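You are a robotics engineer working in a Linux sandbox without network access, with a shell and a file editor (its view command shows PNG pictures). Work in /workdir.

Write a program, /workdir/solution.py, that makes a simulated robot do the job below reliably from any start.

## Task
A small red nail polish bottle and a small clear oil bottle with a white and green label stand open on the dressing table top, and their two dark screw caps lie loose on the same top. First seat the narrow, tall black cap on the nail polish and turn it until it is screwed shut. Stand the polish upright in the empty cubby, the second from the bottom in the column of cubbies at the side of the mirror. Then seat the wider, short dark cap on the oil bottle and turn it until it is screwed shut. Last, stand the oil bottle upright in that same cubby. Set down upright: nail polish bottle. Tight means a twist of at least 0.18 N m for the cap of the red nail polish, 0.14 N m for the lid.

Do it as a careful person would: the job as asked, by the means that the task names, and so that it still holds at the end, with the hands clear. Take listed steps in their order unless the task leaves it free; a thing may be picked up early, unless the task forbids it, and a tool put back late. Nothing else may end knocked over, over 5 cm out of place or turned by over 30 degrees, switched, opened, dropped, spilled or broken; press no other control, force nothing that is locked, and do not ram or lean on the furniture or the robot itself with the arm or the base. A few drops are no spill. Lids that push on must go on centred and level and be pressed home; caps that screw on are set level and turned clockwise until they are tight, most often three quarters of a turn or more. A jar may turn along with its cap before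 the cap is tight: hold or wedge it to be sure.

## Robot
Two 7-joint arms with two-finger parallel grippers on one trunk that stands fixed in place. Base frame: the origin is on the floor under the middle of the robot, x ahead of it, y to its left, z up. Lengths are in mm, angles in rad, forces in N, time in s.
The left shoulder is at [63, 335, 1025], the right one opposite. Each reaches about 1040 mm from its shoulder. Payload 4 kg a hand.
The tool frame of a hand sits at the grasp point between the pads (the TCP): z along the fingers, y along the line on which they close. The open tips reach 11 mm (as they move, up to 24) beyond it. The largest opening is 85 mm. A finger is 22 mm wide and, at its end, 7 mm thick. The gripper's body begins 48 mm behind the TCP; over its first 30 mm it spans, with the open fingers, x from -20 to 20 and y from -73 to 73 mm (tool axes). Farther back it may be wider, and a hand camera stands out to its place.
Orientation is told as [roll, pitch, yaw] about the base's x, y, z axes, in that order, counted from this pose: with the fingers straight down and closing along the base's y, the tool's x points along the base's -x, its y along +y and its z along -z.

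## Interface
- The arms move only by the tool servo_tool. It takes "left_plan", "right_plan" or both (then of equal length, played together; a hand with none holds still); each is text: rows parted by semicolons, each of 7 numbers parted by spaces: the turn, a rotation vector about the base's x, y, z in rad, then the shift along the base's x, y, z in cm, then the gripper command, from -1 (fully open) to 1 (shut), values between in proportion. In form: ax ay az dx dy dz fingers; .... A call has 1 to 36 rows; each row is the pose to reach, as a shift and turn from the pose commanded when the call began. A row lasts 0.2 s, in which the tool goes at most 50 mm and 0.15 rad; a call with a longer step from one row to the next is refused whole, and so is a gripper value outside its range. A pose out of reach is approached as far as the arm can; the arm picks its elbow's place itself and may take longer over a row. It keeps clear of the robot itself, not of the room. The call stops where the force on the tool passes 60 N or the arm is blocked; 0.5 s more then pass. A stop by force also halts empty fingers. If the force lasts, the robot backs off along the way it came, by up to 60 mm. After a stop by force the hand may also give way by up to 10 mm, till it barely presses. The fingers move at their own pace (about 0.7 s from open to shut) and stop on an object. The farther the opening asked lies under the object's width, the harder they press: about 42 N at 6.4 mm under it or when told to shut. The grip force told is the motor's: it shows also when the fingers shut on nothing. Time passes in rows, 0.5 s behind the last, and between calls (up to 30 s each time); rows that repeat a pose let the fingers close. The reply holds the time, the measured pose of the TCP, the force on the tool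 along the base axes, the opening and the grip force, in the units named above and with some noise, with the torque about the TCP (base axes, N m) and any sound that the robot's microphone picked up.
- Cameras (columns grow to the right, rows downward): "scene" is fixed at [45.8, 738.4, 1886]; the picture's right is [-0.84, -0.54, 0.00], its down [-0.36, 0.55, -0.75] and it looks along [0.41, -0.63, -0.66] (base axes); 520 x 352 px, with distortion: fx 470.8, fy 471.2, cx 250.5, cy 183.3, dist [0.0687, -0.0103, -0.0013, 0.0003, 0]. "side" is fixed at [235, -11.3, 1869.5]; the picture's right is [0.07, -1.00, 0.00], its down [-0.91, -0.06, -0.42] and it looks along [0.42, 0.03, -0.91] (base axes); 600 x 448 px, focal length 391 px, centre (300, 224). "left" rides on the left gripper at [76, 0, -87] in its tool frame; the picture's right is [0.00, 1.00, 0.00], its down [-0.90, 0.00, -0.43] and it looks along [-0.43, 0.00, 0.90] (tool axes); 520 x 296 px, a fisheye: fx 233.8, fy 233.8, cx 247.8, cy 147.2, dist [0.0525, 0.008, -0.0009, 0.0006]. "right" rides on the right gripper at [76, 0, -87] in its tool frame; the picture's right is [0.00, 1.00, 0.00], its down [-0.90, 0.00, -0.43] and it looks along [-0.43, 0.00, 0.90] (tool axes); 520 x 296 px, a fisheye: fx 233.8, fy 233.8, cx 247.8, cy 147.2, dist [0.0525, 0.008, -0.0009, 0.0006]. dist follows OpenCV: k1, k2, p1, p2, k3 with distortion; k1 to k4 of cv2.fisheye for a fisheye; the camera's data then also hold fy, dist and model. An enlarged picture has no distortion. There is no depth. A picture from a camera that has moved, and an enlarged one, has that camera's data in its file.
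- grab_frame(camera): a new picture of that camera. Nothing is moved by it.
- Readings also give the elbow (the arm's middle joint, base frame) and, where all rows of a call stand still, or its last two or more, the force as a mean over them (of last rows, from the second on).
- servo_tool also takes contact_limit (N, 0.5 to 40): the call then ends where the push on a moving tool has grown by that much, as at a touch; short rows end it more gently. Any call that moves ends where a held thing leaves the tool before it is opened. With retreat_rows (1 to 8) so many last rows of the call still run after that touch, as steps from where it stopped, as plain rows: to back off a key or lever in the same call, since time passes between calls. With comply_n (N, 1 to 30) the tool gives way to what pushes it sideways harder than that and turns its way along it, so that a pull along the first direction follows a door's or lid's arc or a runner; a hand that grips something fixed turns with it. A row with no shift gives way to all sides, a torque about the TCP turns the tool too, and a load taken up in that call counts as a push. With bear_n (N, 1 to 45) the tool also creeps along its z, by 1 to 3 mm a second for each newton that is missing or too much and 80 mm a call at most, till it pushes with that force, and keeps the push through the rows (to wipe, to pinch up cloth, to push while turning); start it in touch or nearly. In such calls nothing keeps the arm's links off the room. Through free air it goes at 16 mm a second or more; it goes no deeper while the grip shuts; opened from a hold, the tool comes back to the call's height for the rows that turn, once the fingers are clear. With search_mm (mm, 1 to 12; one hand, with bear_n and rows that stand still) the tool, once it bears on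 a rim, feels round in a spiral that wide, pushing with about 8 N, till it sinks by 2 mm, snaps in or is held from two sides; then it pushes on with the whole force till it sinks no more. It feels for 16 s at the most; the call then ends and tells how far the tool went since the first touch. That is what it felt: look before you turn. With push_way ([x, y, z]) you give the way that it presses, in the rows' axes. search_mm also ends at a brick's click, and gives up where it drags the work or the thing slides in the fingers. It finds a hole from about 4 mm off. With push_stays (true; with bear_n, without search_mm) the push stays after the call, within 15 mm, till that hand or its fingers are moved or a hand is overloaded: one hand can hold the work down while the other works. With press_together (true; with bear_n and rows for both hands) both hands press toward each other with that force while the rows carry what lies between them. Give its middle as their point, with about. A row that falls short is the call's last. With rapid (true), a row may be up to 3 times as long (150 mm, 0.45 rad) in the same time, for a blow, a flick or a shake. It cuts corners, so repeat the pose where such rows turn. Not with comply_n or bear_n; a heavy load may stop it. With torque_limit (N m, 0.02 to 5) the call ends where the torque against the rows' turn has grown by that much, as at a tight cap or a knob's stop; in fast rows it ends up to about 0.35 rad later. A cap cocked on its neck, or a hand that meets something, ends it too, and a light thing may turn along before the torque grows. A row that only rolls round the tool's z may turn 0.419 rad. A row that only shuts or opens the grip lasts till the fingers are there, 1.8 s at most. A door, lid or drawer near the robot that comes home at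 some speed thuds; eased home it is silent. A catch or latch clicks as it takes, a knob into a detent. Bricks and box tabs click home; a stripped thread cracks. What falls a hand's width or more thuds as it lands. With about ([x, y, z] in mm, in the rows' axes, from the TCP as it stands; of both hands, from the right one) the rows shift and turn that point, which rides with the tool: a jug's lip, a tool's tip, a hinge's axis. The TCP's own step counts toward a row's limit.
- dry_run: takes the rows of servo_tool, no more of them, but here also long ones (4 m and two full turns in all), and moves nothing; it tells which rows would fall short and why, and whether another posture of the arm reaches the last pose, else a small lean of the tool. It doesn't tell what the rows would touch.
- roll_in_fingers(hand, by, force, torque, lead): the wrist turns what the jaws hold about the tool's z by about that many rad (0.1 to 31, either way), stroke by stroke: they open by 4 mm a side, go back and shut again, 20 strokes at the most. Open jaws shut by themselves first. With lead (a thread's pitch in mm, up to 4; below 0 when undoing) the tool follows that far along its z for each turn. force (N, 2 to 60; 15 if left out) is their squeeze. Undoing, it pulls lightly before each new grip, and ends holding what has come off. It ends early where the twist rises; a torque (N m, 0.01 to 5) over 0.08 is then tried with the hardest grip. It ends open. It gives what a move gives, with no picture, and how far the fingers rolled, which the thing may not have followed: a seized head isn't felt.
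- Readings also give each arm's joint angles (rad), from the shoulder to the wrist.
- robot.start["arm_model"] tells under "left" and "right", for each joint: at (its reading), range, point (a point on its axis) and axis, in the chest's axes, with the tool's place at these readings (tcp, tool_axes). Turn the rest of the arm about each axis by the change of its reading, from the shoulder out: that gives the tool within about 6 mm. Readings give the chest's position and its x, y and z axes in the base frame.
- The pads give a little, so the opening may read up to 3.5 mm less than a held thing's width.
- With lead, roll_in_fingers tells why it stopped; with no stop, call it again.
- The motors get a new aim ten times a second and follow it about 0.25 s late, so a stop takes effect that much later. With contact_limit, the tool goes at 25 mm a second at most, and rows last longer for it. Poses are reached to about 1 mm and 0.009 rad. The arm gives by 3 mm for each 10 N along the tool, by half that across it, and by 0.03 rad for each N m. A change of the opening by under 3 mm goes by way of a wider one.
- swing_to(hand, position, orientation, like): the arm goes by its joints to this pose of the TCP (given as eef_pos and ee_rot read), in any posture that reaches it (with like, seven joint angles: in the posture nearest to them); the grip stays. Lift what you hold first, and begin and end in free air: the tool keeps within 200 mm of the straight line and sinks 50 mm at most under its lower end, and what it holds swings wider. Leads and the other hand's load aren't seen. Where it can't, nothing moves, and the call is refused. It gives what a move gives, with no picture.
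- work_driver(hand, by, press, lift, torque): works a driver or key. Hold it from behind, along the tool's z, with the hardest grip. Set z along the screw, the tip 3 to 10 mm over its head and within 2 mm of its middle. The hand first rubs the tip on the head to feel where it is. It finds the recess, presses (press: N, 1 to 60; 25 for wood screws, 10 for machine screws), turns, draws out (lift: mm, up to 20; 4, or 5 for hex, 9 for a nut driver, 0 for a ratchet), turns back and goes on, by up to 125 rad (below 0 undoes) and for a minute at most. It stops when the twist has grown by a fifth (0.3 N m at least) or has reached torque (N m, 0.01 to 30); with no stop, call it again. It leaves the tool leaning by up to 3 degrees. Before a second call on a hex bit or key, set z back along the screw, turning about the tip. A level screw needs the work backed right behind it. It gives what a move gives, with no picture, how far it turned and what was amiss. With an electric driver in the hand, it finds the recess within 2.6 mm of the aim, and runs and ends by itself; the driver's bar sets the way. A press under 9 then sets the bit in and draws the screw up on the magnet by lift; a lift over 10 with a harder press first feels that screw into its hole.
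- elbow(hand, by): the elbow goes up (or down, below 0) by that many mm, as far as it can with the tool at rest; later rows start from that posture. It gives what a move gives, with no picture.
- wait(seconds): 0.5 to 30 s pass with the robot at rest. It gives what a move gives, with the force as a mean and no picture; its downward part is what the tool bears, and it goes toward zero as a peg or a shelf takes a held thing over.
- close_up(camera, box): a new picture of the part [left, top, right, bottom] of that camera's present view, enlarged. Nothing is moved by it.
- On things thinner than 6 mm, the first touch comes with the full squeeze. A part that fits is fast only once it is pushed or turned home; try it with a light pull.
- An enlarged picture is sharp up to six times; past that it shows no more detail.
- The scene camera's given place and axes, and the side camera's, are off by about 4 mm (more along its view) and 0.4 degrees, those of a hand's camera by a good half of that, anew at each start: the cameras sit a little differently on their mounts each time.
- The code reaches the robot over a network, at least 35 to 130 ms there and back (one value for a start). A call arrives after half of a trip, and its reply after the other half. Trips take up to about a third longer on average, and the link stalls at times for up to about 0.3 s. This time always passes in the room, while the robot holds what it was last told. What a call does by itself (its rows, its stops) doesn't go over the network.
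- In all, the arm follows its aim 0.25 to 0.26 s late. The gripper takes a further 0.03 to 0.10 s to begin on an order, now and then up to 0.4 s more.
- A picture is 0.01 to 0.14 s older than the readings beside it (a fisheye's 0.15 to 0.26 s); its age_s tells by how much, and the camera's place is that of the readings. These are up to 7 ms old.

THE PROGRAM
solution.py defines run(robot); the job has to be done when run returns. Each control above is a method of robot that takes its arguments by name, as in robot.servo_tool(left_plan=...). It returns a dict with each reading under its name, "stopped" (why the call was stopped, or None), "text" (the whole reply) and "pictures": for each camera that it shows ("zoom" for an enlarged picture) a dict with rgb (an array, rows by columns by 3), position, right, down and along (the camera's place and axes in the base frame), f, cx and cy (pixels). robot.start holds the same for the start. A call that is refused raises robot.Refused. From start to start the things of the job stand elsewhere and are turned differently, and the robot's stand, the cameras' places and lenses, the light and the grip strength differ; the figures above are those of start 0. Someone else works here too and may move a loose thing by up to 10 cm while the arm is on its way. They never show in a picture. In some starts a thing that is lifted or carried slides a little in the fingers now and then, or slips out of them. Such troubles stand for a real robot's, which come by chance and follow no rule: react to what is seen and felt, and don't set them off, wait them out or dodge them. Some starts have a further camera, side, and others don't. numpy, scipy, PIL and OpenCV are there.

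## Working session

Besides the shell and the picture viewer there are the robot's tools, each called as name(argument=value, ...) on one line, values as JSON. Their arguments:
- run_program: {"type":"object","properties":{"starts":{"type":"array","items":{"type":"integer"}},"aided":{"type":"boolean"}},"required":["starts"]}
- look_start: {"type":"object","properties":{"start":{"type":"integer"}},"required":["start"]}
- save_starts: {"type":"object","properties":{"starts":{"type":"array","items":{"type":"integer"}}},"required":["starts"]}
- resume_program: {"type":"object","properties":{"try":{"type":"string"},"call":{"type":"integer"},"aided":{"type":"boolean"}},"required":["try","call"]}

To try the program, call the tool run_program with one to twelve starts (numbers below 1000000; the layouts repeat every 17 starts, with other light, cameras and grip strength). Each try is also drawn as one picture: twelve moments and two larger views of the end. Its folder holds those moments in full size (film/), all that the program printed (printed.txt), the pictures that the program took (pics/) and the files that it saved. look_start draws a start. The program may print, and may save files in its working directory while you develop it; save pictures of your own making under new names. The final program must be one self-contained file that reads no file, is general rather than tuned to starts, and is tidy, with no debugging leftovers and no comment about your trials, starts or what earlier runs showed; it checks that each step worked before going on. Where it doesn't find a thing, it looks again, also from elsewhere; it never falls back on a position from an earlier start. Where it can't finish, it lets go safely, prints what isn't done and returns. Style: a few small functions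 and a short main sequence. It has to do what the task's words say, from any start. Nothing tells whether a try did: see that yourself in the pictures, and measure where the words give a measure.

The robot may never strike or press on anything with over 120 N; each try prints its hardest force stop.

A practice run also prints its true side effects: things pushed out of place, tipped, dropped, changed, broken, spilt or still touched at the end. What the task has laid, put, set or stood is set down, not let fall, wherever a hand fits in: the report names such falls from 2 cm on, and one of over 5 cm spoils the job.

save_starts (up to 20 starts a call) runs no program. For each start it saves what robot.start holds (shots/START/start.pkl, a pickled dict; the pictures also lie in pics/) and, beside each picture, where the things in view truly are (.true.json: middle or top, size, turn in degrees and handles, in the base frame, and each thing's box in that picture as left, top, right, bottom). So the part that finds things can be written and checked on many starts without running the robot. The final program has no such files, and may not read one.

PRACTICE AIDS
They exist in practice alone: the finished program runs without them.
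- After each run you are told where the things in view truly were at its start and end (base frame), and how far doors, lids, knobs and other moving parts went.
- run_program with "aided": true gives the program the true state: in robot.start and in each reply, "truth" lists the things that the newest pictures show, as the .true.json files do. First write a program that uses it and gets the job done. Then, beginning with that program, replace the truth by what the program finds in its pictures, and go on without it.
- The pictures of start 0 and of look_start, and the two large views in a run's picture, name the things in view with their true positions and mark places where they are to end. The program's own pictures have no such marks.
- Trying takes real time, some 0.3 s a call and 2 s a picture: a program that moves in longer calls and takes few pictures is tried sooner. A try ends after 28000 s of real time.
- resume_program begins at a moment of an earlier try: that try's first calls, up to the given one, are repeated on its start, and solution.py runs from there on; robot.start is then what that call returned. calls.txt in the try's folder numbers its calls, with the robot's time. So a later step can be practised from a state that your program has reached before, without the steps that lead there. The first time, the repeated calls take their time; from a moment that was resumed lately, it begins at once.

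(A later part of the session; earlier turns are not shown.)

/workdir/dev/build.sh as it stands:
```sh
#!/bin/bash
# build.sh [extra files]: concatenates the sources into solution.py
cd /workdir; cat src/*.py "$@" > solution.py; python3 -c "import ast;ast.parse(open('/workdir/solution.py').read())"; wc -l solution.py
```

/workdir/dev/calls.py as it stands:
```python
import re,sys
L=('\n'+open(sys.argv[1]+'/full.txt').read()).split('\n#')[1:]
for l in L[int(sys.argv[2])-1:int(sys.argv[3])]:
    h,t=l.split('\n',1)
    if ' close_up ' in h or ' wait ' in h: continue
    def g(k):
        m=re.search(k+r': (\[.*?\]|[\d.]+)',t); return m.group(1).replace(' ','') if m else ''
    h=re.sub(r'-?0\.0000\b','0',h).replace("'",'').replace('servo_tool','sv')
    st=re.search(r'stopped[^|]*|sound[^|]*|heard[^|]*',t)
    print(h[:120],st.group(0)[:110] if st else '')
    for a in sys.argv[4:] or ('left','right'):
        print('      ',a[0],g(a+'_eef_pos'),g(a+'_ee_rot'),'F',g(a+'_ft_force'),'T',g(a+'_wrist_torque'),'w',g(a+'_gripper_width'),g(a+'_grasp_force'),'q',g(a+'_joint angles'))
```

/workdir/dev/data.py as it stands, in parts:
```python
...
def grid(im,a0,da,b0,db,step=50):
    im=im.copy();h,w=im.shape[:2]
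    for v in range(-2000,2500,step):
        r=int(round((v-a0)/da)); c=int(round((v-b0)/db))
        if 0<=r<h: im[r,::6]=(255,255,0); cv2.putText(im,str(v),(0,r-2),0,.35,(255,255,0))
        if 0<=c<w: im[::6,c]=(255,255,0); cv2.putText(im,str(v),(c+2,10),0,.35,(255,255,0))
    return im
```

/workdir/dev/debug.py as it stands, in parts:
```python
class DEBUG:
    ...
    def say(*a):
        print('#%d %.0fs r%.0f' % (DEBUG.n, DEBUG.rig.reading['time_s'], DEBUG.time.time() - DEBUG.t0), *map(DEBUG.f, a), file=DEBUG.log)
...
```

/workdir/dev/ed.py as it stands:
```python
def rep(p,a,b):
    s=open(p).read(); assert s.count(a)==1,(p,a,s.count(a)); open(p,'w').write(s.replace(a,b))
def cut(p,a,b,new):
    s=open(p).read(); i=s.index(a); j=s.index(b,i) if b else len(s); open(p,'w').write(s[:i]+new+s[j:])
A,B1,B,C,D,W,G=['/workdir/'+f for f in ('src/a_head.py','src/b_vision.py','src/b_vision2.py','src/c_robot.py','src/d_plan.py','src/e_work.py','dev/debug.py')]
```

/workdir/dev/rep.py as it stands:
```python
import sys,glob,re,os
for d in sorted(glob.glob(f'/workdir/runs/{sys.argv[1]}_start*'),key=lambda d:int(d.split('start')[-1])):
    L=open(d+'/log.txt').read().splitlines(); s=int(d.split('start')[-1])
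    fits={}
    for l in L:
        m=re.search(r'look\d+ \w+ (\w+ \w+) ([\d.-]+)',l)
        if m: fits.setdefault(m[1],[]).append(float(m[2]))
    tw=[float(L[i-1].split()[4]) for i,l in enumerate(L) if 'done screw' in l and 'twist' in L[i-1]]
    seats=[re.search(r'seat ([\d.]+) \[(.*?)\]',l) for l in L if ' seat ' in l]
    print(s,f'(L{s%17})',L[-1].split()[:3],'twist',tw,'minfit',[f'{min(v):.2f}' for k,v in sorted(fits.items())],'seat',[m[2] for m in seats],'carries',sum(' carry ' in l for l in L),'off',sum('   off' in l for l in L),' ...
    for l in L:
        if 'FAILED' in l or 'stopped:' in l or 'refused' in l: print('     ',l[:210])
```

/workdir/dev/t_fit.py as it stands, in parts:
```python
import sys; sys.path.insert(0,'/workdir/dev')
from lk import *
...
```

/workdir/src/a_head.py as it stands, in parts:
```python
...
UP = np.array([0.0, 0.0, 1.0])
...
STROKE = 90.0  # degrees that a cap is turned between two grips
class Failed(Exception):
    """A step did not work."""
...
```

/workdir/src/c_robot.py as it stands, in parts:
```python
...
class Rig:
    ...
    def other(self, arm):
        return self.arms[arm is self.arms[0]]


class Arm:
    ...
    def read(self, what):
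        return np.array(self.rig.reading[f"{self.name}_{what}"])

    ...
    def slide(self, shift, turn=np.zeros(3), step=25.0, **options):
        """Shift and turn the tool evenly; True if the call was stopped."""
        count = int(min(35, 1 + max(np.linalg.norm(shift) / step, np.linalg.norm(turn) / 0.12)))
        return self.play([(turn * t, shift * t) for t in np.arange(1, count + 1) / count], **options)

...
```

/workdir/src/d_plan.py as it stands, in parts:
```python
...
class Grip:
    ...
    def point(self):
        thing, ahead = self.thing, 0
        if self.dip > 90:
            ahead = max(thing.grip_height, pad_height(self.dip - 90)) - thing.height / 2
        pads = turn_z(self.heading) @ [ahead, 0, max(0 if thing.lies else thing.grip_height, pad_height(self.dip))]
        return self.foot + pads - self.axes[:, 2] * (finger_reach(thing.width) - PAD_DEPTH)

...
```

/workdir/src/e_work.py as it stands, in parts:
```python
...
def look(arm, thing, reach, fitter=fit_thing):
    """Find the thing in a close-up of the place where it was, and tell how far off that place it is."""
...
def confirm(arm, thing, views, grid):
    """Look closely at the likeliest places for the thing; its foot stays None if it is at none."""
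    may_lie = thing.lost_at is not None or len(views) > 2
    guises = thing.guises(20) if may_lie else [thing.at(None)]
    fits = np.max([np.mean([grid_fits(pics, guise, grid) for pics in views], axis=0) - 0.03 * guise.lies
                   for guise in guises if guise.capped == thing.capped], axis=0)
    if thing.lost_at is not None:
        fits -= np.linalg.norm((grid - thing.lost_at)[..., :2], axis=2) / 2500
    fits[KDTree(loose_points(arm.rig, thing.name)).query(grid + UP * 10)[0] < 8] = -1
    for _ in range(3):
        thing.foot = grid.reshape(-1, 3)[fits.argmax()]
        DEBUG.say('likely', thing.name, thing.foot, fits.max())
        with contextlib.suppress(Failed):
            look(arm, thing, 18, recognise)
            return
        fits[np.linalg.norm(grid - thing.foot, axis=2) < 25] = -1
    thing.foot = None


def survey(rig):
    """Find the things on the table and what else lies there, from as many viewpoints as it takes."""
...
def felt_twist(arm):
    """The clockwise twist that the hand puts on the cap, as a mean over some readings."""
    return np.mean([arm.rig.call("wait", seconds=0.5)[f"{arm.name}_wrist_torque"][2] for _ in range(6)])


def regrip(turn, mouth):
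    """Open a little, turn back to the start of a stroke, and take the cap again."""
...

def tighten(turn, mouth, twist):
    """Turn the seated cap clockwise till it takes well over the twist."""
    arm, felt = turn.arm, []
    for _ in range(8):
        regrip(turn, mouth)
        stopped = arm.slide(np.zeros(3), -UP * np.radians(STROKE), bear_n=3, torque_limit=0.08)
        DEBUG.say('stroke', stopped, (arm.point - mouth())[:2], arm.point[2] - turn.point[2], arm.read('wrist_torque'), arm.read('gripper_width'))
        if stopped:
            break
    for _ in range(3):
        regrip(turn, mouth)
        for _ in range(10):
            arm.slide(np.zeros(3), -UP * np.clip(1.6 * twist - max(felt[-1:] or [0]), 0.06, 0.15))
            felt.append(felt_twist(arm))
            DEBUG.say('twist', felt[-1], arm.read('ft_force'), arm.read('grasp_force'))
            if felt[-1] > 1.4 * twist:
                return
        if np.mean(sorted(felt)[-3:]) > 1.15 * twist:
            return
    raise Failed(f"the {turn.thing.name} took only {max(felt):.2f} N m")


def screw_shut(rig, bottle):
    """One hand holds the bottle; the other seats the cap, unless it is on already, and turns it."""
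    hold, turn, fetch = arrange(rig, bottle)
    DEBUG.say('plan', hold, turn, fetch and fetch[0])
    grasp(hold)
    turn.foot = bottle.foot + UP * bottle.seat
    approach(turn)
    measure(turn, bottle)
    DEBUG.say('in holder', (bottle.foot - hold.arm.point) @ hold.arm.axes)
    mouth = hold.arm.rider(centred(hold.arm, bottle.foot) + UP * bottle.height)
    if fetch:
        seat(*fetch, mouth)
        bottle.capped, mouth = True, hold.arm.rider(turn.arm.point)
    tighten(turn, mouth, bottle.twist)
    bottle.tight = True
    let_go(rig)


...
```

View /workdir/runs/023_start122/film.png

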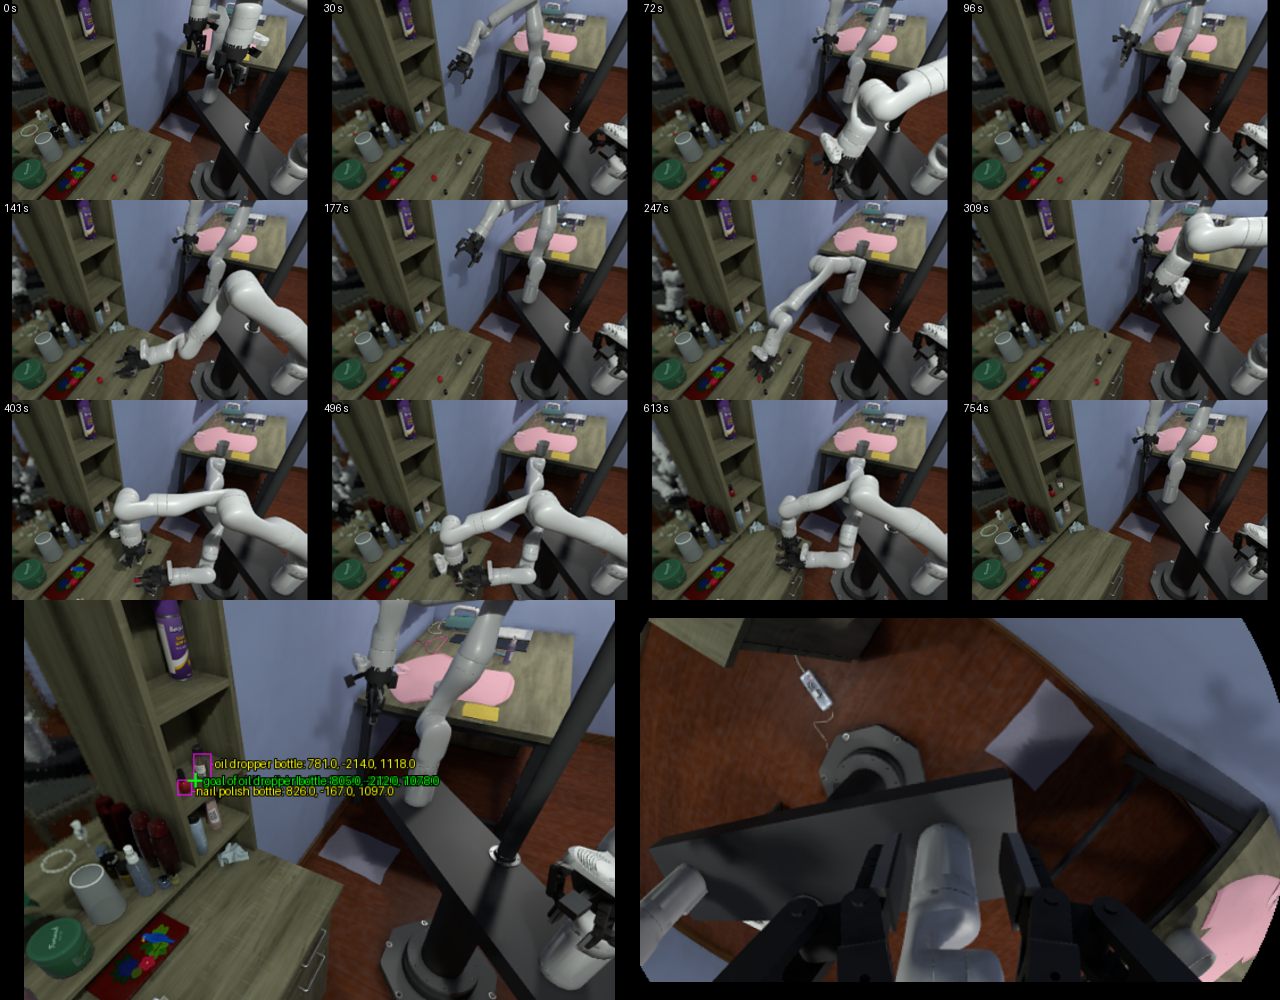

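```bash
cd /workdir; sed -n '/plan </,/done screw/p' runs/023_start124/log.txt | cut -c1-150 | head -42 | tail -31; grep -h "done screw" -B6 runs/02[23]_*/log.txt | awk '/twist/{printf "%s ",$5} /done/{print $6}' | sort -k1,1 | head -50 | column -c 200
```

```text
#88 198s r376 in hand [0.09, -0.16, -36.6]
#92 207s r391 touch True -4.700 16.2
#92 207s r391 seat 2.500 [-0.08, 0.46, -4.7] 0.000 stopped in row 21 (left hand): the force on the tool changed by as much as was asked; the commanded
#96 214s r403 stroke False [0.79, -0.11] 0.427 [-0.02, -0.04, -0.01] 17.1
#100 223s r419 stroke False [-0.37, 0.2] -0.273 [0.04, 0.09, -0.01] 16.9
#104 232s r439 stroke True [0.47, 1.26] 0.127 [0.09, 0.1, -0.04] 16.7
#114 244s r459 twist 0.103 [2.3, 2.2, 1.1] 29.3
#121 252s r470 twist 0.147 [1.9, 2.6, 3.1] 29.9
#128 259s r481 twist 0.172 [2.0, 2.9, 3.4] 29.9
#135 266s r491 twist 0.227 [1.6, 3.1, 2.7] 29.6
#142 273s r503 twist 0.228 [2.3, 3.1, 2.1] 30.0
#149 280s r516 twist 0.225 [1.5, 2.3, 2.0] 29.9
#156 288s r529 twist 0.217 [2.3, 3.5, 3.4] 29.8
#163 295s r540 twist 0.205 [2.6, 3.7, 4.4] 30.8
#170 302s r551 twist 0.092 [3.5, 3.1, 2.1] 30.0
#177 309s r564 twist 0.057 [2.2, 4.9, 4.0] 29.6
#183 319s r580 done screw the nail polish shut
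#235 418s r719 plan <left [-284.  -55.] h-30 d22 b-1> <right [-284.  -55.] h-30 d90 b1> <right [-178.  -32.] h90 d90 b1>
#240 429s r729 look23 left oil bottle 0.641 [-283.1, -57.4, 750.0] moved [1.2, -2.0] err [5.62, -4.57] 790.000 0  
#243 431s r733 look24 left oil bottle 0.664 [-282.7, -57.8, 750.0] moved [0.4, -0.4] err [6.02, -4.97] 790.000 0  
#249 440s r744 look25 right oil bottle 0.550 [-292.32, -52.64, 750.0] moved [-9.6, 5.2] err [-2.59, 1.18] 790.000 0  
#252 444s r751 look26 right oil bottle 0.471 [-287.92, -51.44, 750.0] moved [4.4, 1.2] err [1.81, 2.38] 790.000 0  
#252 444s r751 offset [-2.29, -2.27]
#252 444s r751 in holder [-28.9, 0.41, 15.57]
#256 458s r769 look27 right short cap 0.813 [-179.3, -30.9, 750.0] moved [-1.6, 0.8] err [1.04, -3.52] 759.000 0  
#259 462s r777 look28 right short cap 0.761 [-182.9, -27.7, 750.0] moved [-3.6, 3.2] err [-2.56, -0.32] 759.000 0  
#259 462s r777 offset [-2.55, -2.26]
#262 466s r783 look29 right short cap 0.741 [-181.9, -30.29, 750.0] moved [-2.4, -2.8] err [-1.55, -2.91] 759.000 0  
#264 470s r790 in hand [-0.22, -0.06, -26.4]
#265 472s r793    off right [1.38, 1.98, 1.3]
#267 475s r800    off right [-1.85, -0.67, -1.3]bash: column: command not found
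```

```bash
cd /workdir; grep -il "crack\|sound" runs/0[12]*/full.txt | head -30 | tr '\n' ' '; echo; grep -oh "sound[^|]*" runs/02[23]*/full.txt | sort | uniq -c; python3 dev/calls.py runs/023_start124 156 178 | cut -c1-200 | grep -v "^ *[0-9]* wait" | awk 'NR<=6 || /sv /{c=3} c-->0' | head -40; grep -h "done screw" -B8 runs/02[23]_*/log.txt | awk '/twist/{printf "%s ",$5} /done/{print $7}' | sort -k1,1 | paste - - | head -30
```

```text
157 sv {left_plan: 0 0 -0.0713 0 0 0 1.0000}  
       l [477.7,21.9,819.8] [0.007,0.002,-1.832] F [3.6,2.5,3.7] T [0.11,-0.02,0.25] w 15.8 30.1 q [0.634,0.733,-0.005,1.56,0.01,0.841,-1.951]
       r [473.0,0.4,774.2] [-0.002,1.185,-1.83] F [-2.6,-4.0,3.7] T [-0.03,-0.16,-0.18] w 23.7 29.8 q [0.051,1.143,-0.133,2.122,1.131,-1.122,0.171]
164 sv {left_plan: 0 0 -0.0830 0 0 0 1.0000}  
       l [477.5,22.4,819.9] [0.005,0.007,-1.92] F [3.8,2.5,2.3] T [0.18,0.04,0.11] w 15.8 29.7 q [0.621,0.735,-0.024,1.557,0.031,0.846,-1.883]
       r [472.7,0.5,774.2] [0.003,1.185,-1.822] F [-3.0,-4.1,2.7] T [-0.05,-0.19,-0.08] w 22.9 29.4 q [0.049,1.143,-0.131,2.119,1.136,-1.121,0.171]
171 sv {left_plan: 0 0 -0.1500 0 0 0 1.0000 x2}  
       l [478.3,22.8,819.8] [-0.002,0.007,-2.072] F [3.4,5.1,4.1] T [0.15,-0.05,0.04] w 15.8 30.0 q [0.595,0.74,-0.065,1.55,0.066,0.855,-1.756]
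       r [473.4,-0.3,774.1] [-0.002,1.187,-1.826] F [-2.4,-7.0,2.4] T [0.02,-0.06,-0.04] w 21.4 29.9 q [0.047,1.145,-0.131,2.117,1.141,-1.121,0.166]
178 sv {left_plan: 0 0 0 0 0 0 0.2094 x2}  
       l [478.1,23.8,819.8] [-0.003,0.008,-2.072] F [-0.3,-0.1,-0.2] T [0.0,-0.02,0.02] w 33.5 0.0 q [0.595,0.74,-0.063,1.55,0.066,0.859,-1.754]
       r [473.7,2.8,774.4] [-0.007,1.188,-1.829] F [0.6,-0.5,2.8] T [0.07,-0.09,-0.03] w 19.1 29.7 q [0.051,1.147,-0.134,2.112,1.138,-1.119,0.164]
0.078 0.173 0.177 0.153 0.222 0.245 0.283 nail	0.140 0.160 0.210 0.253 nail
0.143 0.222 0.215 0.160 0.145 0.245 0.267 nail	0.148 0.172 0.207 oil
0.148 0.210 0.145 0.217 0.222 0.262 nail	0.155 0.198 oil
0.157 0.117 0.177 0.210 0.188 0.228 0.272 nail	0.157 0.243 0.262 nail
0.160 0.183 0.228 oil	0.160 0.220 oil
0.163 0.203 oil	0.165 0.190 0.242 oil
0.167 0.187 0.218 oil	0.167 0.220 0.267 nail
0.168 0.185 0.232 oil	0.168 0.212 oil
0.170 0.103 0.213 0.258 nail	0.172 0.197 oil
0.172 0.222 0.230 0.277 nail	0.172 0.227 0.228 0.225 0.217 0.205 0.092 0.057 nail
0.173 0.213 oil	0.175 0.137 0.240 0.265 nail
0.175 0.193 0.218 oil	0.175 0.212 oil
0.177 0.205 oil	0.177 0.205 oil
0.177 0.207 oil	0.177 0.260 nail
0.178 0.203 oil	0.178 0.208 oil
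0.178 0.212 oil	0.180 0.190 0.242 oil
0.182 0.148 0.165 0.265 nail	0.185 0.220 0.245 0.280 nail
0.187 0.175 0.232 0.253 nail	0.187 0.210 oil
0.187 0.238 0.257 nail	0.190 0.195 0.228 oil
0.192 0.220 oil	0.193 0.270 nail
0.197 0.230 0.212 0.190 0.222 0.257 nail	0.200 0.230 0.290 nail
0.200 0.248 0.282 nail	0.202 0.240 0.205 0.132 0.268 nail
0.210 0.198 0.115 0.152 0.258 nail	0.230 0.252 0.250 0.232 0.218 0.168 0.192 0.252 nail
0.240 0.272 nail	
```

```bash
cd /workdir; python3 - <<'E'
import glob,re
R=[]
for f in sorted(glob.glob('runs/01[789]*/log.txt')+glob.glob('runs/02[2-9]*/log.txt')):
    tw=[];g=0
    for l in open(f):
        if ' twist ' in l: p=l.split(); tw.append(float(p[4])); g=float(p[-1])
        if 'done screw the nail' in l: R.append((g,len(tw),max(tw),f.split('/')[1])); break
R.sort(); print(len(R)); print(R[:9]); print([round(r[0]) for r in R]); print([r for r in R if r[1]>8])
E
```

```text
51
[(22.2, 2, 0.262, '017_start1'), (22.8, 6, 0.257, '023_start122'), (22.8, 10, 0.252, '023_start119'), (23.0, 4, 0.253, '022_start115'), (23.4, 7, 0.267, '017_start3'), (23.4, 8, 0.275, '019_start110'), (23.5, 6, 0.262, '023_start123'), (24.5, 4, 0.28, '023_start126'), (26.0, 10, 0.25, '017_start2')]
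[22, 23, 23, 23, 23, 23, 24, 24, 26, 27, 28, 28, 28, 29, 29, 29, 29, 29, 30, 30, 30, 30, 31, 31, 31, 32, 32, 32, 33, 34, 34, 35, 36, 36, 36, 37, 37, 38, 38, 38, 38, 39, 39, 39, 39, 40, 41, 41, 41, 41, 42]
[(22.8, 10, 0.252, '023_start119'), (26.0, 10, 0.25, '017_start2'), (29.6, 10, 0.228, '023_start124')]
```

```bash
cd /workdir; cat > /tmp/e.py <<'E'
import sys; sys.path.insert(0,'/workdir/dev')
from ed import *
cut(W,'def tighten(','def screw_shut','''def run_down(turn, mouth):
    """Turn the seated cap clockwise, stroke by stroke, till it begins to bite."""
    arm = turn.arm
    for _ in range(8):
        regrip(turn, mouth)
        stopped = arm.slide(np.zeros(3), -UP * np.radians(STROKE), bear_n=3, torque_limit=0.08)
        DEBUG.say('stroke', stopped, (arm.point - mouth())[:2], arm.point[2] - turn.point[2], arm.read('wrist_torque'), arm.read('gripper_width'))
        if stopped:
            return


def tighten(turn, mouth, twist):
    """Turn the cap on in small steps till it takes well over the twist."""
    arm, holder, felt = turn.arm, turn.arm.rig.other(turn.arm), [0.0]
    width = holder.read("gripper_width")
    for step in range(30):
        if step % 10 == 0:
            regrip(turn, mouth)
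        arm.slide(np.zeros(3), -UP * np.clip(1.6 * twist - felt[-1], 0.06, 0.15))
        felt.append(felt_twist(arm))
        DEBUG.say('twist', felt[-1], arm.read('ft_force'), holder.read('gripper_width'), arm.read('grasp_force'))
        if felt[-1] > 1.4 * twist or sum(value > 1.2 * twist for value in felt) > 2:
            return
        if holder.read("gripper_width") < width - 2:
            break
    if sum(value > 1.1 * twist for value in felt) < 2:
        raise Failed(f"the {turn.thing.name} took only {max(felt):.2f} N m")


''')
rep(W,'''    tighten(turn, mouth, bottle.twist)
''','''    run_down(turn, mouth)
    tighten(turn, mouth, bottle.twist)
''')
rep(W,'''    for _ in range(3):
        thing.foot = grid.reshape(-1, 3)[fits.argmax()]
''','''    for axis in [thing.axis] * 3:
        thing.foot, thing.axis = grid.reshape(-1, 3)[fits.argmax()], axis
''')
rep(W,'''            look(arm, thing, 18, recognise)
            return
''','''            look(arm, thing, 18, recognise)
            if may_lie or thing.upright:
                return
''')
rep(W,'''    thing.foot = None


def survey''','''    thing.foot, thing.axis = None, UP


def survey''')
E
python3 /tmp/e.py; grep -h "FAILED" runs/01[789]*/log.txt runs/02[2-9]*/log.txt | grep -i "shelve" | cut -c1-200; python3 - <<'E'
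import glob,re
H=[]
for f in sorted(glob.glob('/workdir/runs/01[789]*/log.txt')+glob.glob('/workdir/runs/02[2-9]*/log.txt')):
    L=open(f).read().splitlines()
    for i,l in enumerate(L):
        if 'done stand' in l:
            t=[x for x in L[i-6:i] if ' touch ' in x]
            if t: H.append((round(float(t[-1].split()[5]),1),l.split()[6],f.split('/')[3]))
H.sort(); print(len(H),H[:3],H[-12:])
E
```

```text
#369 670s r703 FAILED the left hand did not get there ['shelve', 'carry', 'follow', 'move']
#155 290s r417 FAILED the right hand does not hold the nail polish ['shelve', 'carry', 'follow', 'check_grip']
99 [(-2.2, 'oil', '017_start1'), (-2.0, 'oil', '017_start2'), (-1.9, 'nail', '017_start7')] [(2.0, 'oil', '022_start15'), (2.3, 'nail', '022_start108'), (2.3, 'oil', '022_start13'), (2.5, 'nail', '022_start105'), (2.5, 'nail', '022_start114'), (2.6, 'oil', '023_start123'), (2.7, 'nail', '018_start12'), (3.1, 'oil', '023_start108'), (4.0, 'nail', '019_start15'), (4.1, 'nail', '022_start112'), (4.1, 'nail', '023_start120'), (6.5, 'nail', '019_start106')]
```

```bash
cd /workdir; f=$(grep -l "#155 290s r417 FAILED" runs/*/log.txt); echo $f; grep -A8 -B4 "#155 290s r417 FAILED" $f | cut -c1-170; grep -l "#369 670s r703 FAILED" runs/*/log.txt; dev/build.sh dev/debug.py
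```

```text
runs/019_start105/log.txt
#143 272s r394 done screw the nail polish shut
#143 272s r396 carry nail polish <right [-315.  176.] h45 d25 b-1> <right [-17.  45.] h30 d25 b-1>
#149 282s r407 look17 right nail polish 0.728 [-315.89, 174.05, 750.0] moved [-0.4, -2.4] err [0.31, -1.99] 769.000 0
#152 284s r410 look18 right nail polish 0.681 [-315.09, 176.05, 750.0] moved [0.8, 2.0] err [1.11, 0.01] 769.000 0
#155 290s r417 FAILED the right hand does not hold the nail polish ['shelve', 'carry', 'follow', 'check_grip']
#170 315s r495 likely nail polish [0.0, 0.0, 1.0] [-316.0, 175.0, 750.0] 0.685 0.685
#172 346s r516 look19 right nail polish 0.759 [-318.0, 173.0, 750.0] moved [-2.0, -2.0] err [0.03, -1.3] 769.000 0
#172 346s r517 likely oil bottle [0.0, 0.0, 1.0] [-274.0, 94.0, 750.0] 0.553 0.553
#174 349s r520 look20 right oil bottle 0.725 [-272.8, 91.6, 750.0] moved [1.2, -2.4] err [0.1, -2.02] 790.000 0
#174 349s r522 likely short cap [0.0, 0.0, 1.0] [-286.0, 4.0, 750.0] 0.659 0.659
#176 352s r526 look21 right short cap 0.671 [-287.6, 1.6, 750.0] moved [-1.6, -2.4]
#176 352s r527 carry nail polish <right [-318.  173.] h45 d25 b-1> <right [-17.  45.] h30 d25 b-1>
#182 362s r536 look22 right nail polish 0.720 [-317.6, 173.8, 750.0] moved [0.4, 0.8] err [0.43, -0.5] 769.000 0
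runs/017_start2/log.txt
1323 solution.py
```

run_program(starts=[1001,1002,1003,1004,1005,1006,1007,1008,1009,1010,1011,1012])

```text
start 1001: the program ran to its end; ended at 604 s after 315 calls; force stops 0; side effects: none; picture: runs/024_start1001/film.png
truly, at the start (base frame, mm): nail polish bottle middle [704.0, 95.0, 769.0], turned 92.0 degrees; second hutch cubby top [805.0, -212.0, 1078.0], turned -135.0 degrees; oil dropper bottle middle [825.0, 134.0, 790.0], turned -20.0 degrees
truly, at the end (base frame, mm): nail polish bottle middle [823.0, -169.0, 1097.0], turned 53.0 degrees; second hutch cubby top [805.0, -212.0, 1078.0], turned -135.0 degrees; oil dropper bottle middle [777.0, -208.0, 1118.0], turned -60.0 degrees
truly, parts that move: white roller drum turns from 0 (shut) to 360 (open) degrees: -1.6 at the start, -1.6 to -1.6 on the way, -1.6 at the end; wide dressing table drawer slides from 0 (shut) to 265 (open) mm: 0 at the start, 0 to 0 on the way, 0 at the end; upper dressing table drawer slides from 0 (shut) to 265 (open) mm: 0 at the start, 0 to 0 on the way, 0 at the end; hair pin case lid turns from 0 (shut) to 115 (open) degrees: -0 at the start, -0 to -0 on the way, -0 at the end; lower dressing table drawer slides from 0 (shut) to 265 (open) mm: 0 at the start, 0 to 0 on the way, 0 at the end; water spray pump slides from 0 (shut) to 5 (open) mm: -0 at the start, -0 to -0 on the way, -0 at the end
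Trying again: the nail polish is not where it was expected.

start 1002: the program ran to its end; ended at 474 s after 262 calls; force stops 0; side effects: none; picture: runs/024_start1002/film.png
truly, at the start (base frame, mm): nail polish bottle middle [491.0, 18.0, 769.0], turned -48.0 degrees; second hutch cubby top [734.0, -212.0, 1078.0], turned -135.0 degrees; oil dropper bottle middle [559.0, 32.0, 790.0], turned -154.0 degrees; hair spray can middle [707.0, -269.0, 1377.0], turned -135.0 degrees; lid middle [707.0, -269.0, 1444.0], turned -135.0 degrees
truly, at the end (base frame, mm): nail polish bottle middle [753.0, -168.0, 1097.0], turned -32.0 degrees; second hutch cubby top [734.0, -212.0, 1078.0], turned -135.0 degrees; oil dropper bottle middle [711.0, -208.0, 1118.0], turned 175.0 degrees
truly, parts that move: water spray pump slides from 0 (shut) to 5 (open) mm: -0 at the start, -0 to -0 on the way, -0 at the end; upper dressing table drawer slides from 0 (shut) to 265 (open) mm: 0 at the start, 0 to 0 on the way, 0 at the end; lower dressing table drawer slides from 0 (shut) to 265 (open) mm: 0 at the start, 0 to 0 on the way, 0 at the end; white roller drum turns from 0 (shut) to 360 (open) degrees: -1.6 at the start, -1.6 to -1.6 on the way, -1.6 at the end; hair pin case lid turns from 0 (shut) to 115 (open) degrees: -0 at the start, -0 to -0 on the way, -0 at the end; wide dressing table drawer slides from 0 (shut) to 265 (open) mm: 0 at the start, 0 to 0 on the way, 0 at the end

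start 1003: the program ran to its end; ended at 436 s after 233 calls; force stops 0; side effects: none; picture: runs/024_start1003/film.png
truly, at the start (base frame, mm): nail polish bottle middle [531.0, 66.0, 769.0], turned -34.0 degrees; second hutch cubby top [819.0, -81.0, 1078.0], turned -90.0 degrees; oil dropper bottle middle [475.0, 166.0, 790.0], turned -129.0 degrees
truly, at the end (base frame, mm): nail polish bottle middle [795.0, -126.0, 1097.0], turned -80.0 degrees; second hutch cubby top [819.0, -81.0, 1078.0], turned -90.0 degrees; oil dropper bottle middle [794.0, -69.0, 1118.0], turned -160.0 degrees
truly, parts that move: water spray pump slides from 0 (shut) to 5 (open) mm: -0 at the start, -0 to -0 on the way, -0 at the end; upper dressing table drawer slides from 0 (shut) to 265 (open) mm: 0 at the start, 0 to 0 on the way, 0 at the end; white roller drum turns from 0 (shut) to 360 (open) degrees: -1.6 at the start, -1.6 to -1.6 on the way, -1.6 at the end; lower dressing table drawer slides from 0 (shut) to 265 (open) mm: 0 at the start, 0 to 0 on the way, 0 at the end; wide dressing table drawer slides from 0 (shut) to 265 (open) mm: 0 at the start, 0 to 0 on the way, 0 at the end; hair pin case lid turns from 0 (shut) to 115 (open) degrees: -0 at the start, -0 to -0 on the way, -0 at the end

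start 1004: the program ran to its end; ended at 698 s after 345 calls; force stops 0; side effects: none; picture: runs/024_start1004/film.png
truly, at the start (base frame, mm): nail polish bottle middle [877.0, 109.0, 769.0], turned 105.0 degrees; second hutch cubby top [805.0, -212.0, 1078.0], turned -135.0 degrees; oil dropper bottle middle [818.0, -83.0, 790.0], turned -3.0 degrees
truly, at the end (base frame, mm): nail polish bottle middle [824.0, -170.0, 1097.0], turned 82.0 degrees; second hutch cubby top [805.0, -212.0, 1078.0], turned -135.0 degrees; oil dropper bottle middle [769.0, -212.0, 1118.0], turned -2.0 degrees
truly, parts that move: water spray pump slides from 0 (shut) to 5 (open) mm: -0 at the start, -0 to -0 on the way, -0 at the end; hair pin case lid turns from 0 (shut) to 115 (open) degrees: -0 at the start, -0 to -0 on the way, -0 at the end; white roller drum turns from 0 (shut) to 360 (open) degrees: -1.6 at the start, -1.6 to -1.6 on the way, -1.6 at the end; upper dressing table drawer slides from 0 (shut) to 265 (open) mm: 0 at the start, 0 to 0 on the way, 0 at the end; wide dressing table drawer slides from 0 (shut) to 265 (open) mm: 0 at the start, 0 to 0 on the way, 0 at the end; lower dressing table drawer slides from 0 (shut) to 265 (open) mm: 0 at the start, 0 to 0 on the way, 0 at the end
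Trying again: the nail polish is not where it was expected.

start 1005: the program ran to its end; ended at 672 s after 342 calls; force stops 0; side effects: none; picture: runs/024_start1005/film.png
truly, at the start (base frame, mm): nail polish bottle middle [641.0, -122.0, 769.0], turned 147.0 degrees; second hutch cubby top [734.0, -212.0, 1078.0], turned -135.0 degrees; oil dropper bottle middle [745.0, 7.0, 790.0], turned 164.0 degrees; hair spray can middle [707.0, -269.0, 1377.0], turned -135.0 degrees; lid middle [707.0, -269.0, 1444.0], turned -135.0 degrees
truly, at the end (base frame, mm): nail polish bottle middle [754.0, -166.0, 1097.0], turned 23.0 degrees; second hutch cubby top [734.0, -212.0, 1078.0], turned -135.0 degrees; oil dropper bottle middle [715.0, -212.0, 1118.0], turned 121.0 degrees
truly, parts that move: upper dressing table drawer slides from 0 (shut) to 265 (open) mm: 0 at the start, 0 to 0 on the way, 0 at the end; water spray pump slides from 0 (shut) to 5 (open) mm: -0 at the start, -0 to -0 on the way, -0 at the end; white roller drum turns from 0 (shut) to 360 (open) degrees: -1.6 at the start, -1.6 to -1.6 on the way, -1.6 at the end; wide dressing table drawer slides from 0 (shut) to 265 (open) mm: 0 at the start, 0 to 0 on the way, 0 at the end; lower dressing table drawer slides from 0 (shut) to 265 (open) mm: 0 at the start, 0 to 0 on the way, 0 at the end; scent pump slides from 0 (shut) to 2 (open) mm: -0 at the start, -0 to -0 on the way, -0 at the end; hair pin case lid turns from 0 (shut) to 115 (open) degrees: -0 at the start, -0 to -0 on the way, -0 at the end
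Trying again: the nail polish is not where it was expected.

start 1006: the program ran to its end; ended at 761 s after 365 calls; force stops 0; side effects: none; picture: runs/024_start1006/film.png
truly, at the start (base frame, mm): nail polish bottle middle [804.0, 90.0, 769.0], turned 14.0 degrees; second hutch cubby top [805.0, -212.0, 1078.0], turned -135.0 degrees; oil dropper bottle middle [675.0, 45.0, 790.0], turned 120.0 degrees
truly, at the end (base frame, mm): nail polish bottle middle [819.0, -167.0, 1097.0], turned -14.0 degrees; second hutch cubby top [805.0, -212.0, 1078.0], turned -135.0 degrees; oil dropper bottle middle [779.0, -212.0, 1118.0], turned 76.0 degrees
truly, parts that move: white roller drum turns from 0 (shut) to 360 (open) degrees: -1.6 at the start, -1.6 to -1.6 on the way, -1.6 at the end; hair pin case lid turns from 0 (shut) to 115 (open) degrees: -0 at the start, -0 to -0 on the way, -0 at the end; upper dressing table drawer slides from 0 (shut) to 265 (open) mm: 0 at the start, 0 to 0 on the way, 0 at the end; water spray pump slides from 0 (shut) to 5 (open) mm: -0 at the start, -0 to -0 on the way, -0 at the end; wide dressing table drawer slides from 0 (shut) to 265 (open) mm: 0 at the start, 0 to 0 on the way, 0 at the end; lower dressing table drawer slides from 0 (shut) to 265 (open) mm: 0 at the start, 0 to 0 on the way, 0 at the end
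Trying again: the nail polish is not where it was expected.
Trying again: the right hand does not hold the nail polish.

start 1007: the program ran to its end; ended at 542 s after 290 calls; force stops 0; side effects: none; picture: runs/024_start1007/film.png
truly, at the start (base frame, mm): nail polish bottle middle [816.0, 57.0, 769.0], turned -131.0 degrees; second hutch cubby top [734.0, -212.0, 1078.0], turned -135.0 degrees; oil dropper bottle middle [574.0, -141.0, 790.0], turned -148.0 degrees; hair spray can middle [707.0, -269.0, 1377.0], turned -135.0 degrees; lid middle [707.0, -269.0, 1444.0], turned -135.0 degrees
truly, at the end (base frame, mm): nail polish bottle middle [753.0, -168.0, 1097.0], turned -170.0 degrees; second hutch cubby top [734.0, -212.0, 1078.0], turned -135.0 degrees; oil dropper bottle middle [711.0, -210.0, 1118.0], turned -166.0 degrees
truly, parts that move: water spray pump slides from 0 (shut) to 5 (open) mm: -0 at the start, -0 to -0 on the way, -0 at the end; hair pin case lid turns from 0 (shut) to 115 (open) degrees: -0 at the start, -0 to -0 on the way, -0 at the end; white roller drum turns from 0 (shut) to 360 (open) degrees: -1.6 at the start, -1.6 to -1.6 on the way, -1.6 at the end; upper dressing table drawer slides from 0 (shut) to 265 (open) mm: 0 at the start, 0 to 0 on the way, 0 at the end; wide dressing table drawer slides from 0 (shut) to 265 (open) mm: 0 at the start, 0 to 0 on the way, 0 at the end; lower dressing table drawer slides from 0 (shut) to 265 (open) mm: 0 at the start, 0 to 0 on the way, 0 at the end

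start 1008: the program ran to its end; ended at 607 s after 294 calls; force stops 0; side effects: none; picture: runs/024_start1008/film.png
truly, at the start (base frame, mm): nail polish bottle middle [479.0, 20.0, 769.0], turned -15.0 degrees; second hutch cubby top [769.0, -181.0, 1078.0], turned -90.0 degrees; oil dropper bottle middle [483.0, -239.0, 790.0], turned 49.0 degrees; shampoo cap middle [749.0, -34.0, 1048.0], turned -30.0 degrees; water spray pump middle [753.0, 42.0, 1045.0], slid to -0.0 (shut 0.0, open 5.0); lotion cap middle [728.0, -112.0, 1024.0], turned -50.0 degrees
truly, at the end (base frame, mm): nail polish bottle middle [750.0, -136.0, 1097.0], turned -76.0 degrees; second hutch cubby top [769.0, -181.0, 1078.0], turned -90.0 degrees; oil dropper bottle middle [751.0, -194.0, 1118.0], turned 92.0 degrees
truly, parts that move: water spray pump slides from 0 (shut) to 5 (open) mm: -0 at the start, -0 to -0 on the way, -0 at the end; scent pump slides from 0 (shut) to 2 (open) mm: -0 at the start, -0 to -0 on the way, -0 at the end; white roller drum turns from 0 (shut) to 360 (open) degrees: -1.6 at the start, -1.6 to -1.6 on the way, -1.6 at the end; bare refill drum turns from 0 (shut) to 360 (open) degrees: 0 at the start, 0 to 0 on the way, 0 at the end; serum pump slides from 0 (shut) to 7 (open) mm: -0 at the start, -0 to -0 on the way, -0 at the end; upper dressing table drawer slides from 0 (shut) to 265 (open) mm: 0 at the start, 0 to 0 on the way, 0 at the end; hair pin case lid turns from 0 (shut) to 115 (open) degrees: -0 at the start, -0 to -0 on the way, -0 at the end; lower dressing table drawer slides from 0 (shut) to 265 (open) mm: 0 at the start, 0 to 0 on the way, 0 at the end

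start 1009: the program ran to its end; ended at 656 s after 313 calls; force stops 0; side effects: none; picture: runs/024_start1009/film.png
truly, at the start (base frame, mm): nail polish bottle middle [595.0, 102.0, 769.0], turned -144.0 degrees; second hutch cubby top [734.0, -141.0, 1078.0], turned -135.0 degrees; oil dropper bottle middle [537.0, 141.0, 790.0], turned -72.0 degrees; hair spray can middle [707.0, -198.0, 1377.0], turned -135.0 degrees; lid middle [707.0, -198.0, 1444.0], turned -135.0 degrees; hand cream tube middle [709.0, -143.0, 977.0], turned -115.0 degrees
truly, at the end (base frame, mm): nail polish bottle middle [749.0, -99.0, 1097.0], turned 137.0 degrees; second hutch cubby top [734.0, -141.0, 1078.0], turned -135.0 degrees; oil dropper bottle middle [707.0, -141.0, 1118.0], turned -119.0 degrees
truly, parts that move: water spray pump slides from 0 (shut) to 5 (open) mm: -0 at the start, -0 to -0 on the way, -0 at the end; upper dressing table drawer slides from 0 (shut) to 265 (open) mm: 0 at the start, 0 to 0 on the way, 0 at the end; lower dressing table drawer slides from 0 (shut) to 265 (open) mm: 0 at the start, 0 to 0 on the way, 0 at the end; white roller drum turns from 0 (shut) to 360 (open) degrees: -1.6 at the start, -1.6 to -1.6 on the way, -1.6 at the end; wide dressing table drawer slides from 0 (shut) to 265 (open) mm: 0 at the start, 0 to 0 on the way, 0 at the end; hair pin case lid turns from 0 (shut) to 115 (open) degrees: -0 at the start, -0 to -0 on the way, -0 at the end; bare refill drum turns from 0 (shut) to 360 (open) degrees: 0 at the start, 0 to 0 on the way, 0 at the end; serum pump slides from 0 (shut) to 7 (open) mm: -0 at the start, -0 to -0 on the way, -0 at the end

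start 1010: the program ran to its end; ended at 561 s after 276 calls; force stops 0; side effects: none; picture: runs/024_start1010/film.png
truly, at the start (base frame, mm): nail polish bottle middle [738.0, -76.0, 769.0], turned 168.0 degrees; second hutch cubby top [734.0, -212.0, 1078.0], turned -135.0 degrees; oil dropper bottle middle [604.0, 116.0, 790.0], turned -20.0 degrees; hair spray can middle [707.0, -269.0, 1377.0], turned -135.0 degrees; lid middle [707.0, -269.0, 1444.0], turned -135.0 degrees
truly, at the end (base frame, mm): nail polish bottle middle [755.0, -163.0, 1097.0], turned -160.0 degrees; second hutch cubby top [734.0, -212.0, 1078.0], turned -135.0 degrees; oil dropper bottle middle [714.0, -208.0, 1118.0], turned -64.0 degrees
truly, parts that move: white roller drum turns from 0 (shut) to 360 (open) degrees: -1.6 at the start, -1.6 to -1.6 on the way, -1.6 at the end; upper dressing table drawer slides from 0 (shut) to 265 (open) mm: 0 at the start, 0 to 0 on the way, 0 at the end; hair pin case lid turns from 0 (shut) to 115 (open) degrees: -0 at the start, -0 to -0 on the way, -0 at the end; lower dressing table drawer slides from 0 (shut) to 265 (open) mm: 0 at the start, 0 to 0 on the way, 0 at the end; water spray pump slides from 0 (shut) to 5 (open) mm: -0 at the start, -0 to -0 on the way, -0 at the end; wide dressing table drawer slides from 0 (shut) to 265 (open) mm: 0 at the start, 0 to 0 on the way, 0 at the end

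start 1011: the program ran to its end; ended at 614 s after 304 calls; force stops 0; side effects: none; picture: runs/024_start1011/film.png
truly, at the start (base frame, mm): nail polish bottle middle [447.0, -366.0, 769.0], turned -50.0 degrees; second hutch cubby top [522.0, -636.0, 1078.0], turned -135.0 degrees; oil dropper bottle middle [517.0, -281.0, 790.0], turned 177.0 degrees; lotion cap middle [542.0, -559.0, 1024.0], turned -95.0 degrees; shampoo cap middle [612.0, -518.0, 1048.0], turned -75.0 degrees; hair spray can middle [495.0, -693.0, 1377.0], turned -135.0 degrees; body lotion bottle middle [542.0, -559.0, 965.0], turned -95.0 degrees; water spray pump middle [668.0, -467.0, 1045.0], slid to -0.0 (shut 0.0, open 5.0); lid middle [495.0, -693.0, 1444.0], turned -135.0 degrees; hand cream tube middle [496.0, -638.0, 977.0], turned -115.0 degrees
truly, at the end (base frame, mm): nail polish bottle middle [479.0, -654.0, 1097.0], turned -11.0 degrees; second hutch cubby top [522.0, -636.0, 1078.0], turned -135.0 degrees; oil dropper bottle middle [522.0, -613.0, 1118.0], turned -169.0 degrees; lotion cap middle [542.0, -559.0, 1024.0], turned -95.0 degrees; cap of the red nail polish middle [479.0, -654.0, 1123.0], turned 0.0 degrees; lid middle [522.0, -613.0, 1153.0], turned -6.0 degrees; body lotion bottle middle [542.0, -559.0, 965.0], turned -95.0 degrees; hand cream tube middle [496.0, -638.0, 977.0], turned -115.0 degrees; shampoo cap middle [612.0, -518.0, 1048.0], turned -75.0 degrees; perfume cap middle [605.0, -472.0, 928.0], turned -135.0 degrees; tube cap middle [496.0, -638.0, 913.0], turned -115.0 degrees; shampoo bottle middle [612.0, -518.0, 975.0], turned -75.0 degrees; miniature perfume bottle middle [605.0, -472.0, 916.0], turned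 -135.0 degrees; blue lid middle [630.0, -471.0, 925.0], turned -135.0 degrees; water spray pump middle [668.0, -467.0, 1045.0], slid to -0.0 (shut 0.0, open 5.0); eye gel pot middle [630.0, -471.0, 916.0], turned -135.0 degrees
truly, parts that move: water spray pump slides from 0 (shut) to 5 (open) mm: -0 at the start, -0 to -0 on the way, -0 at the end; white roller drum turns from 0 (shut) to 360 (open) degrees: -1.6 at the start, -1.6 to -1.6 on the way, -1.6 at the end; bare refill drum turns from 0 (shut) to 360 (open) degrees: 0 at the start, 0 to 0 on the way, 0 at the end; wide dressing table drawer slides from 0 (shut) to 265 (open) mm: 0 at the start, 0 to 0 on the way, 0 at the end; upper dressing table drawer slides from 0 (shut) to 265 (open) mm: 0 at the start, 0 to 0 on the way, 0 at the end; hair pin case lid turns from 0 (shut) to 115 (open) degrees: -0 at the start, -0 to -0 on the way, -0 at the end; scent pump slides from 0 (shut) to 2 (open) mm: -0 at the start, -0 to -0 on the way, -0 at the end; serum pump slides from 0 (shut) to 7 (open) mm: -0 at the start, -0 to -0 on the way, -0 at the end
Trying again: the nail polish is not where it was expected.

start 1012: the program ran to its end; ended at 527 s after 265 calls; force stops 0; side effects: none; picture: runs/024_start1012/film.png
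truly, at the start (base frame, mm): nail polish bottle middle [487.0, 15.0, 769.0], turned -125.0 degrees; second hutch cubby top [769.0, -131.0, 1078.0], turned -90.0 degrees; oil dropper bottle middle [555.0, -5.0, 790.0], turned -108.0 degrees; lotion cap middle [728.0, -62.0, 1024.0], turned -50.0 degrees
truly, at the end (base frame, mm): nail polish bottle middle [753.0, -178.0, 1097.0], turned 79.0 degrees; second hutch cubby top [769.0, -131.0, 1078.0], turned -90.0 degrees; oil dropper bottle middle [754.0, -118.0, 1118.0], turned -93.0 degrees; white lint roller middle [540.0, 285.0, 764.0], turned -92.0 degrees
truly, parts that move: water spray pump slides from 0 (shut) to 5 (open) mm: -0 at the start, -0 to -0 on the way, -0 at the end; white roller drum turns from 0 (shut) to 360 (open) degrees: -1.6 at the start, -1.6 to -1.6 on the way, -1.6 at the end; scent pump slides from 0 (shut) to 2 (open) mm: -0 at the start, -0 to -0 on the way, -0 at the end; upper dressing table drawer slides from 0 (shut) to 265 (open) mm: 0 at the start, 0 to 0 on the way, 0 at the end; hair pin case lid turns from 0 (shut) to 115 (open) degrees: -0 at the start, -0 to -0 on the way, -0 at the end; lower dressing table drawer slides from 0 (shut) to 265 (open) mm: 0 at the start, 0 to 0 on the way, 0 at the end; wide dressing table drawer slides from 0 (shut) to 265 (open) mm: 0 at the start, 0 to 0 on the way, 0 at the end; serum pump slides from 0 (shut) to 7 (open) mm: -0 at the start, -0 to -0 on the way, -0 at the end
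```

```bash
cd /workdir; mkdir -p dev/keep/v4; cp src/* dev/keep/v4/; python3 dev/rep.py 024 | grep -v refused | cut -c1-200; ls runs/024_start1011/film | head -20; cat > dev/ends.py <<'E'
import sys,glob,cv2,numpy as np
ims=[]
for d in sorted(glob.glob(f'/workdir/runs/{sys.argv[1]}_start*')):
    f=sorted(glob.glob(d+'/pics/*_zoom.png'))[-2]
    im=cv2.resize(cv2.imread(f),(260,260),interpolation=cv2.INTER_AREA); im=(255*(im/255.)**0.55).astype(np.uint8)
    cv2.putText(im,d.split('start')[1],(2,14),0,.5,(0,255,255)); ims.append(im)
ims+=[0*ims[0]]*(-len(ims)%4)
cv2.imwrite('/tmp/m.png',np.vstack([np.hstack(ims[i:i+4]) for i in range(0,len(ims),4)]))
E
python3 dev/ends.py 024
```

```text
1001 (L15) ['#315', '604s', 'r839'] twist [0.257, 0.215] minfit ['0.01', '0.54', '0.67', '0.69'] seat ['0.08, -1.5, -5.15', '-0.33, 0.51, -15.13'] carries 4 off 5 strokes 6
      #61 138s r177 FAILED the nail polish is not where it was expected ['screw_shut', 'grasp', 'look']
1002 (L16) ['#262', '474s', 'r618'] twist [0.273, 0.208] minfit ['0.64', '0.53', '0.63', '0.68'] seat ['0.21, -0.01, -1.93', '-0.31, 0.01, -11.02'] carries 2 off 6 strokes 6
1003 (L0) ['#230', '436s', 'r554'] twist [0.255, 0.21] minfit ['0.69', '0.53', '0.65', '0.64'] seat ['-0.68, -1.03, -4.9', '0.29, -1.28, -10.89'] carries 2 off 3 strokes 6
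1004 (L1) ['#345', '698s', 'r1003'] twist [0.272, 0.205] minfit ['0.01', '0.44', '0.69', '0.63'] seat ['-0.24, 0.14, -5.2', '0.75, -0.31, -10.9'] carries 6 off 5 strokes 6
      #30 85s r256 FAILED the nail polish is not where it was expected ['screw_shut', 'arrange', 'carry', 'grasp', 'look']
1005 (L2) ['#339', '672s', 'r989'] twist [0.288, 0.24] minfit ['0.03', '0.50', '0.71', '0.66'] seat ['1.31, -1.2, -5.2', '0.5, -0.36, -11.99'] carries 5 off 7 strokes 6
      #32 82s r184 FAILED the nail polish is not where it was expected ['screw_shut', 'arrange', 'carry', 'grasp', 'look']
1006 (L3) ['#365', '761s', 'r1090'] twist [0.25, 0.198] minfit ['0.16', '0.54', '0.63', '0.68'] seat ['-0.12, -0.71, -3.5', '0.64, -0.41, -11.12'] carries 6 off 13 strokes 6
      #29 76s r152 FAILED the nail polish is not where it was expected ['screw_shut', 'arrange', 'carry', 'grasp', 'look']
      #207 438s r728 FAILED the right hand does not hold the nail polish ['shelve', 'carry', 'follow', 'check_grip']
1007 (L4) ['#290', '542s', 'r822'] twist [0.267, 0.213] minfit ['0.65', '0.44', '0.71', '0.66'] seat ['-0.67, -1.06, -4.6', '0.04, 0.06, -10.9'] carries 3 off 2 strokes 6
1008 (L5) ['#294', '607s', 'r1090'] twist [0.262, 0.2] minfit ['0.62', '0.54', '0.69', '0.42'] seat ['0.39, -1.21, -5.08', '-0.87, 0.11, -11.12'] carries 3 off 2 strokes 6
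1009 (L6) ['#313', '656s', 'r934'] twist [0.268, 0.207] minfit ['0.63', '0.50', '0.69', '0.64'] seat ['0.16, -0.87, -4.92', '-0.51, -0.05, -10.97'] carries 4 off 0 strokes 6
1010 (L7) ['#276', '561s', 'r883'] twist [0.282, 0.202] minfit ['0.66', '0.56', '0.68', '0.71'] seat ['0.35, -0.43, -4.89', '-0.55, 0.33, -10.98'] carries 4 off 0 strokes 6
1011 (L8) ['#304', '614s', 'r928'] twist [0.222, 0.2] minfit ['0.03', '0.51', '0.68', '0.62'] seat ['-0.8, 1.49, -5.2', '0.01, 0.22, -9.4'] carries 5 off 0 strokes 6
      #33 92s r243 FAILED the nail polish is not where it was expected ['screw_shut', 'arrange', 'carry', 'grasp', 'look']
1012 (L9) ['#265', '527s', 'r903'] twist [0.26, 0.203] minfit ['0.63', '0.55', '0.69', '0.73'] seat ['0.27, 0.04, -5.28', '-0.23, -0.57, -11.33'] carries 3 off 7 strokes 6
00_0s.png
01_27s.png
02_45s.png
03_88s.png
04_117s.png
05_174s.png
06_208s.png
07_272s.png
08_341s.png
09_430s.png
10_510s.png
11_614s.png
```

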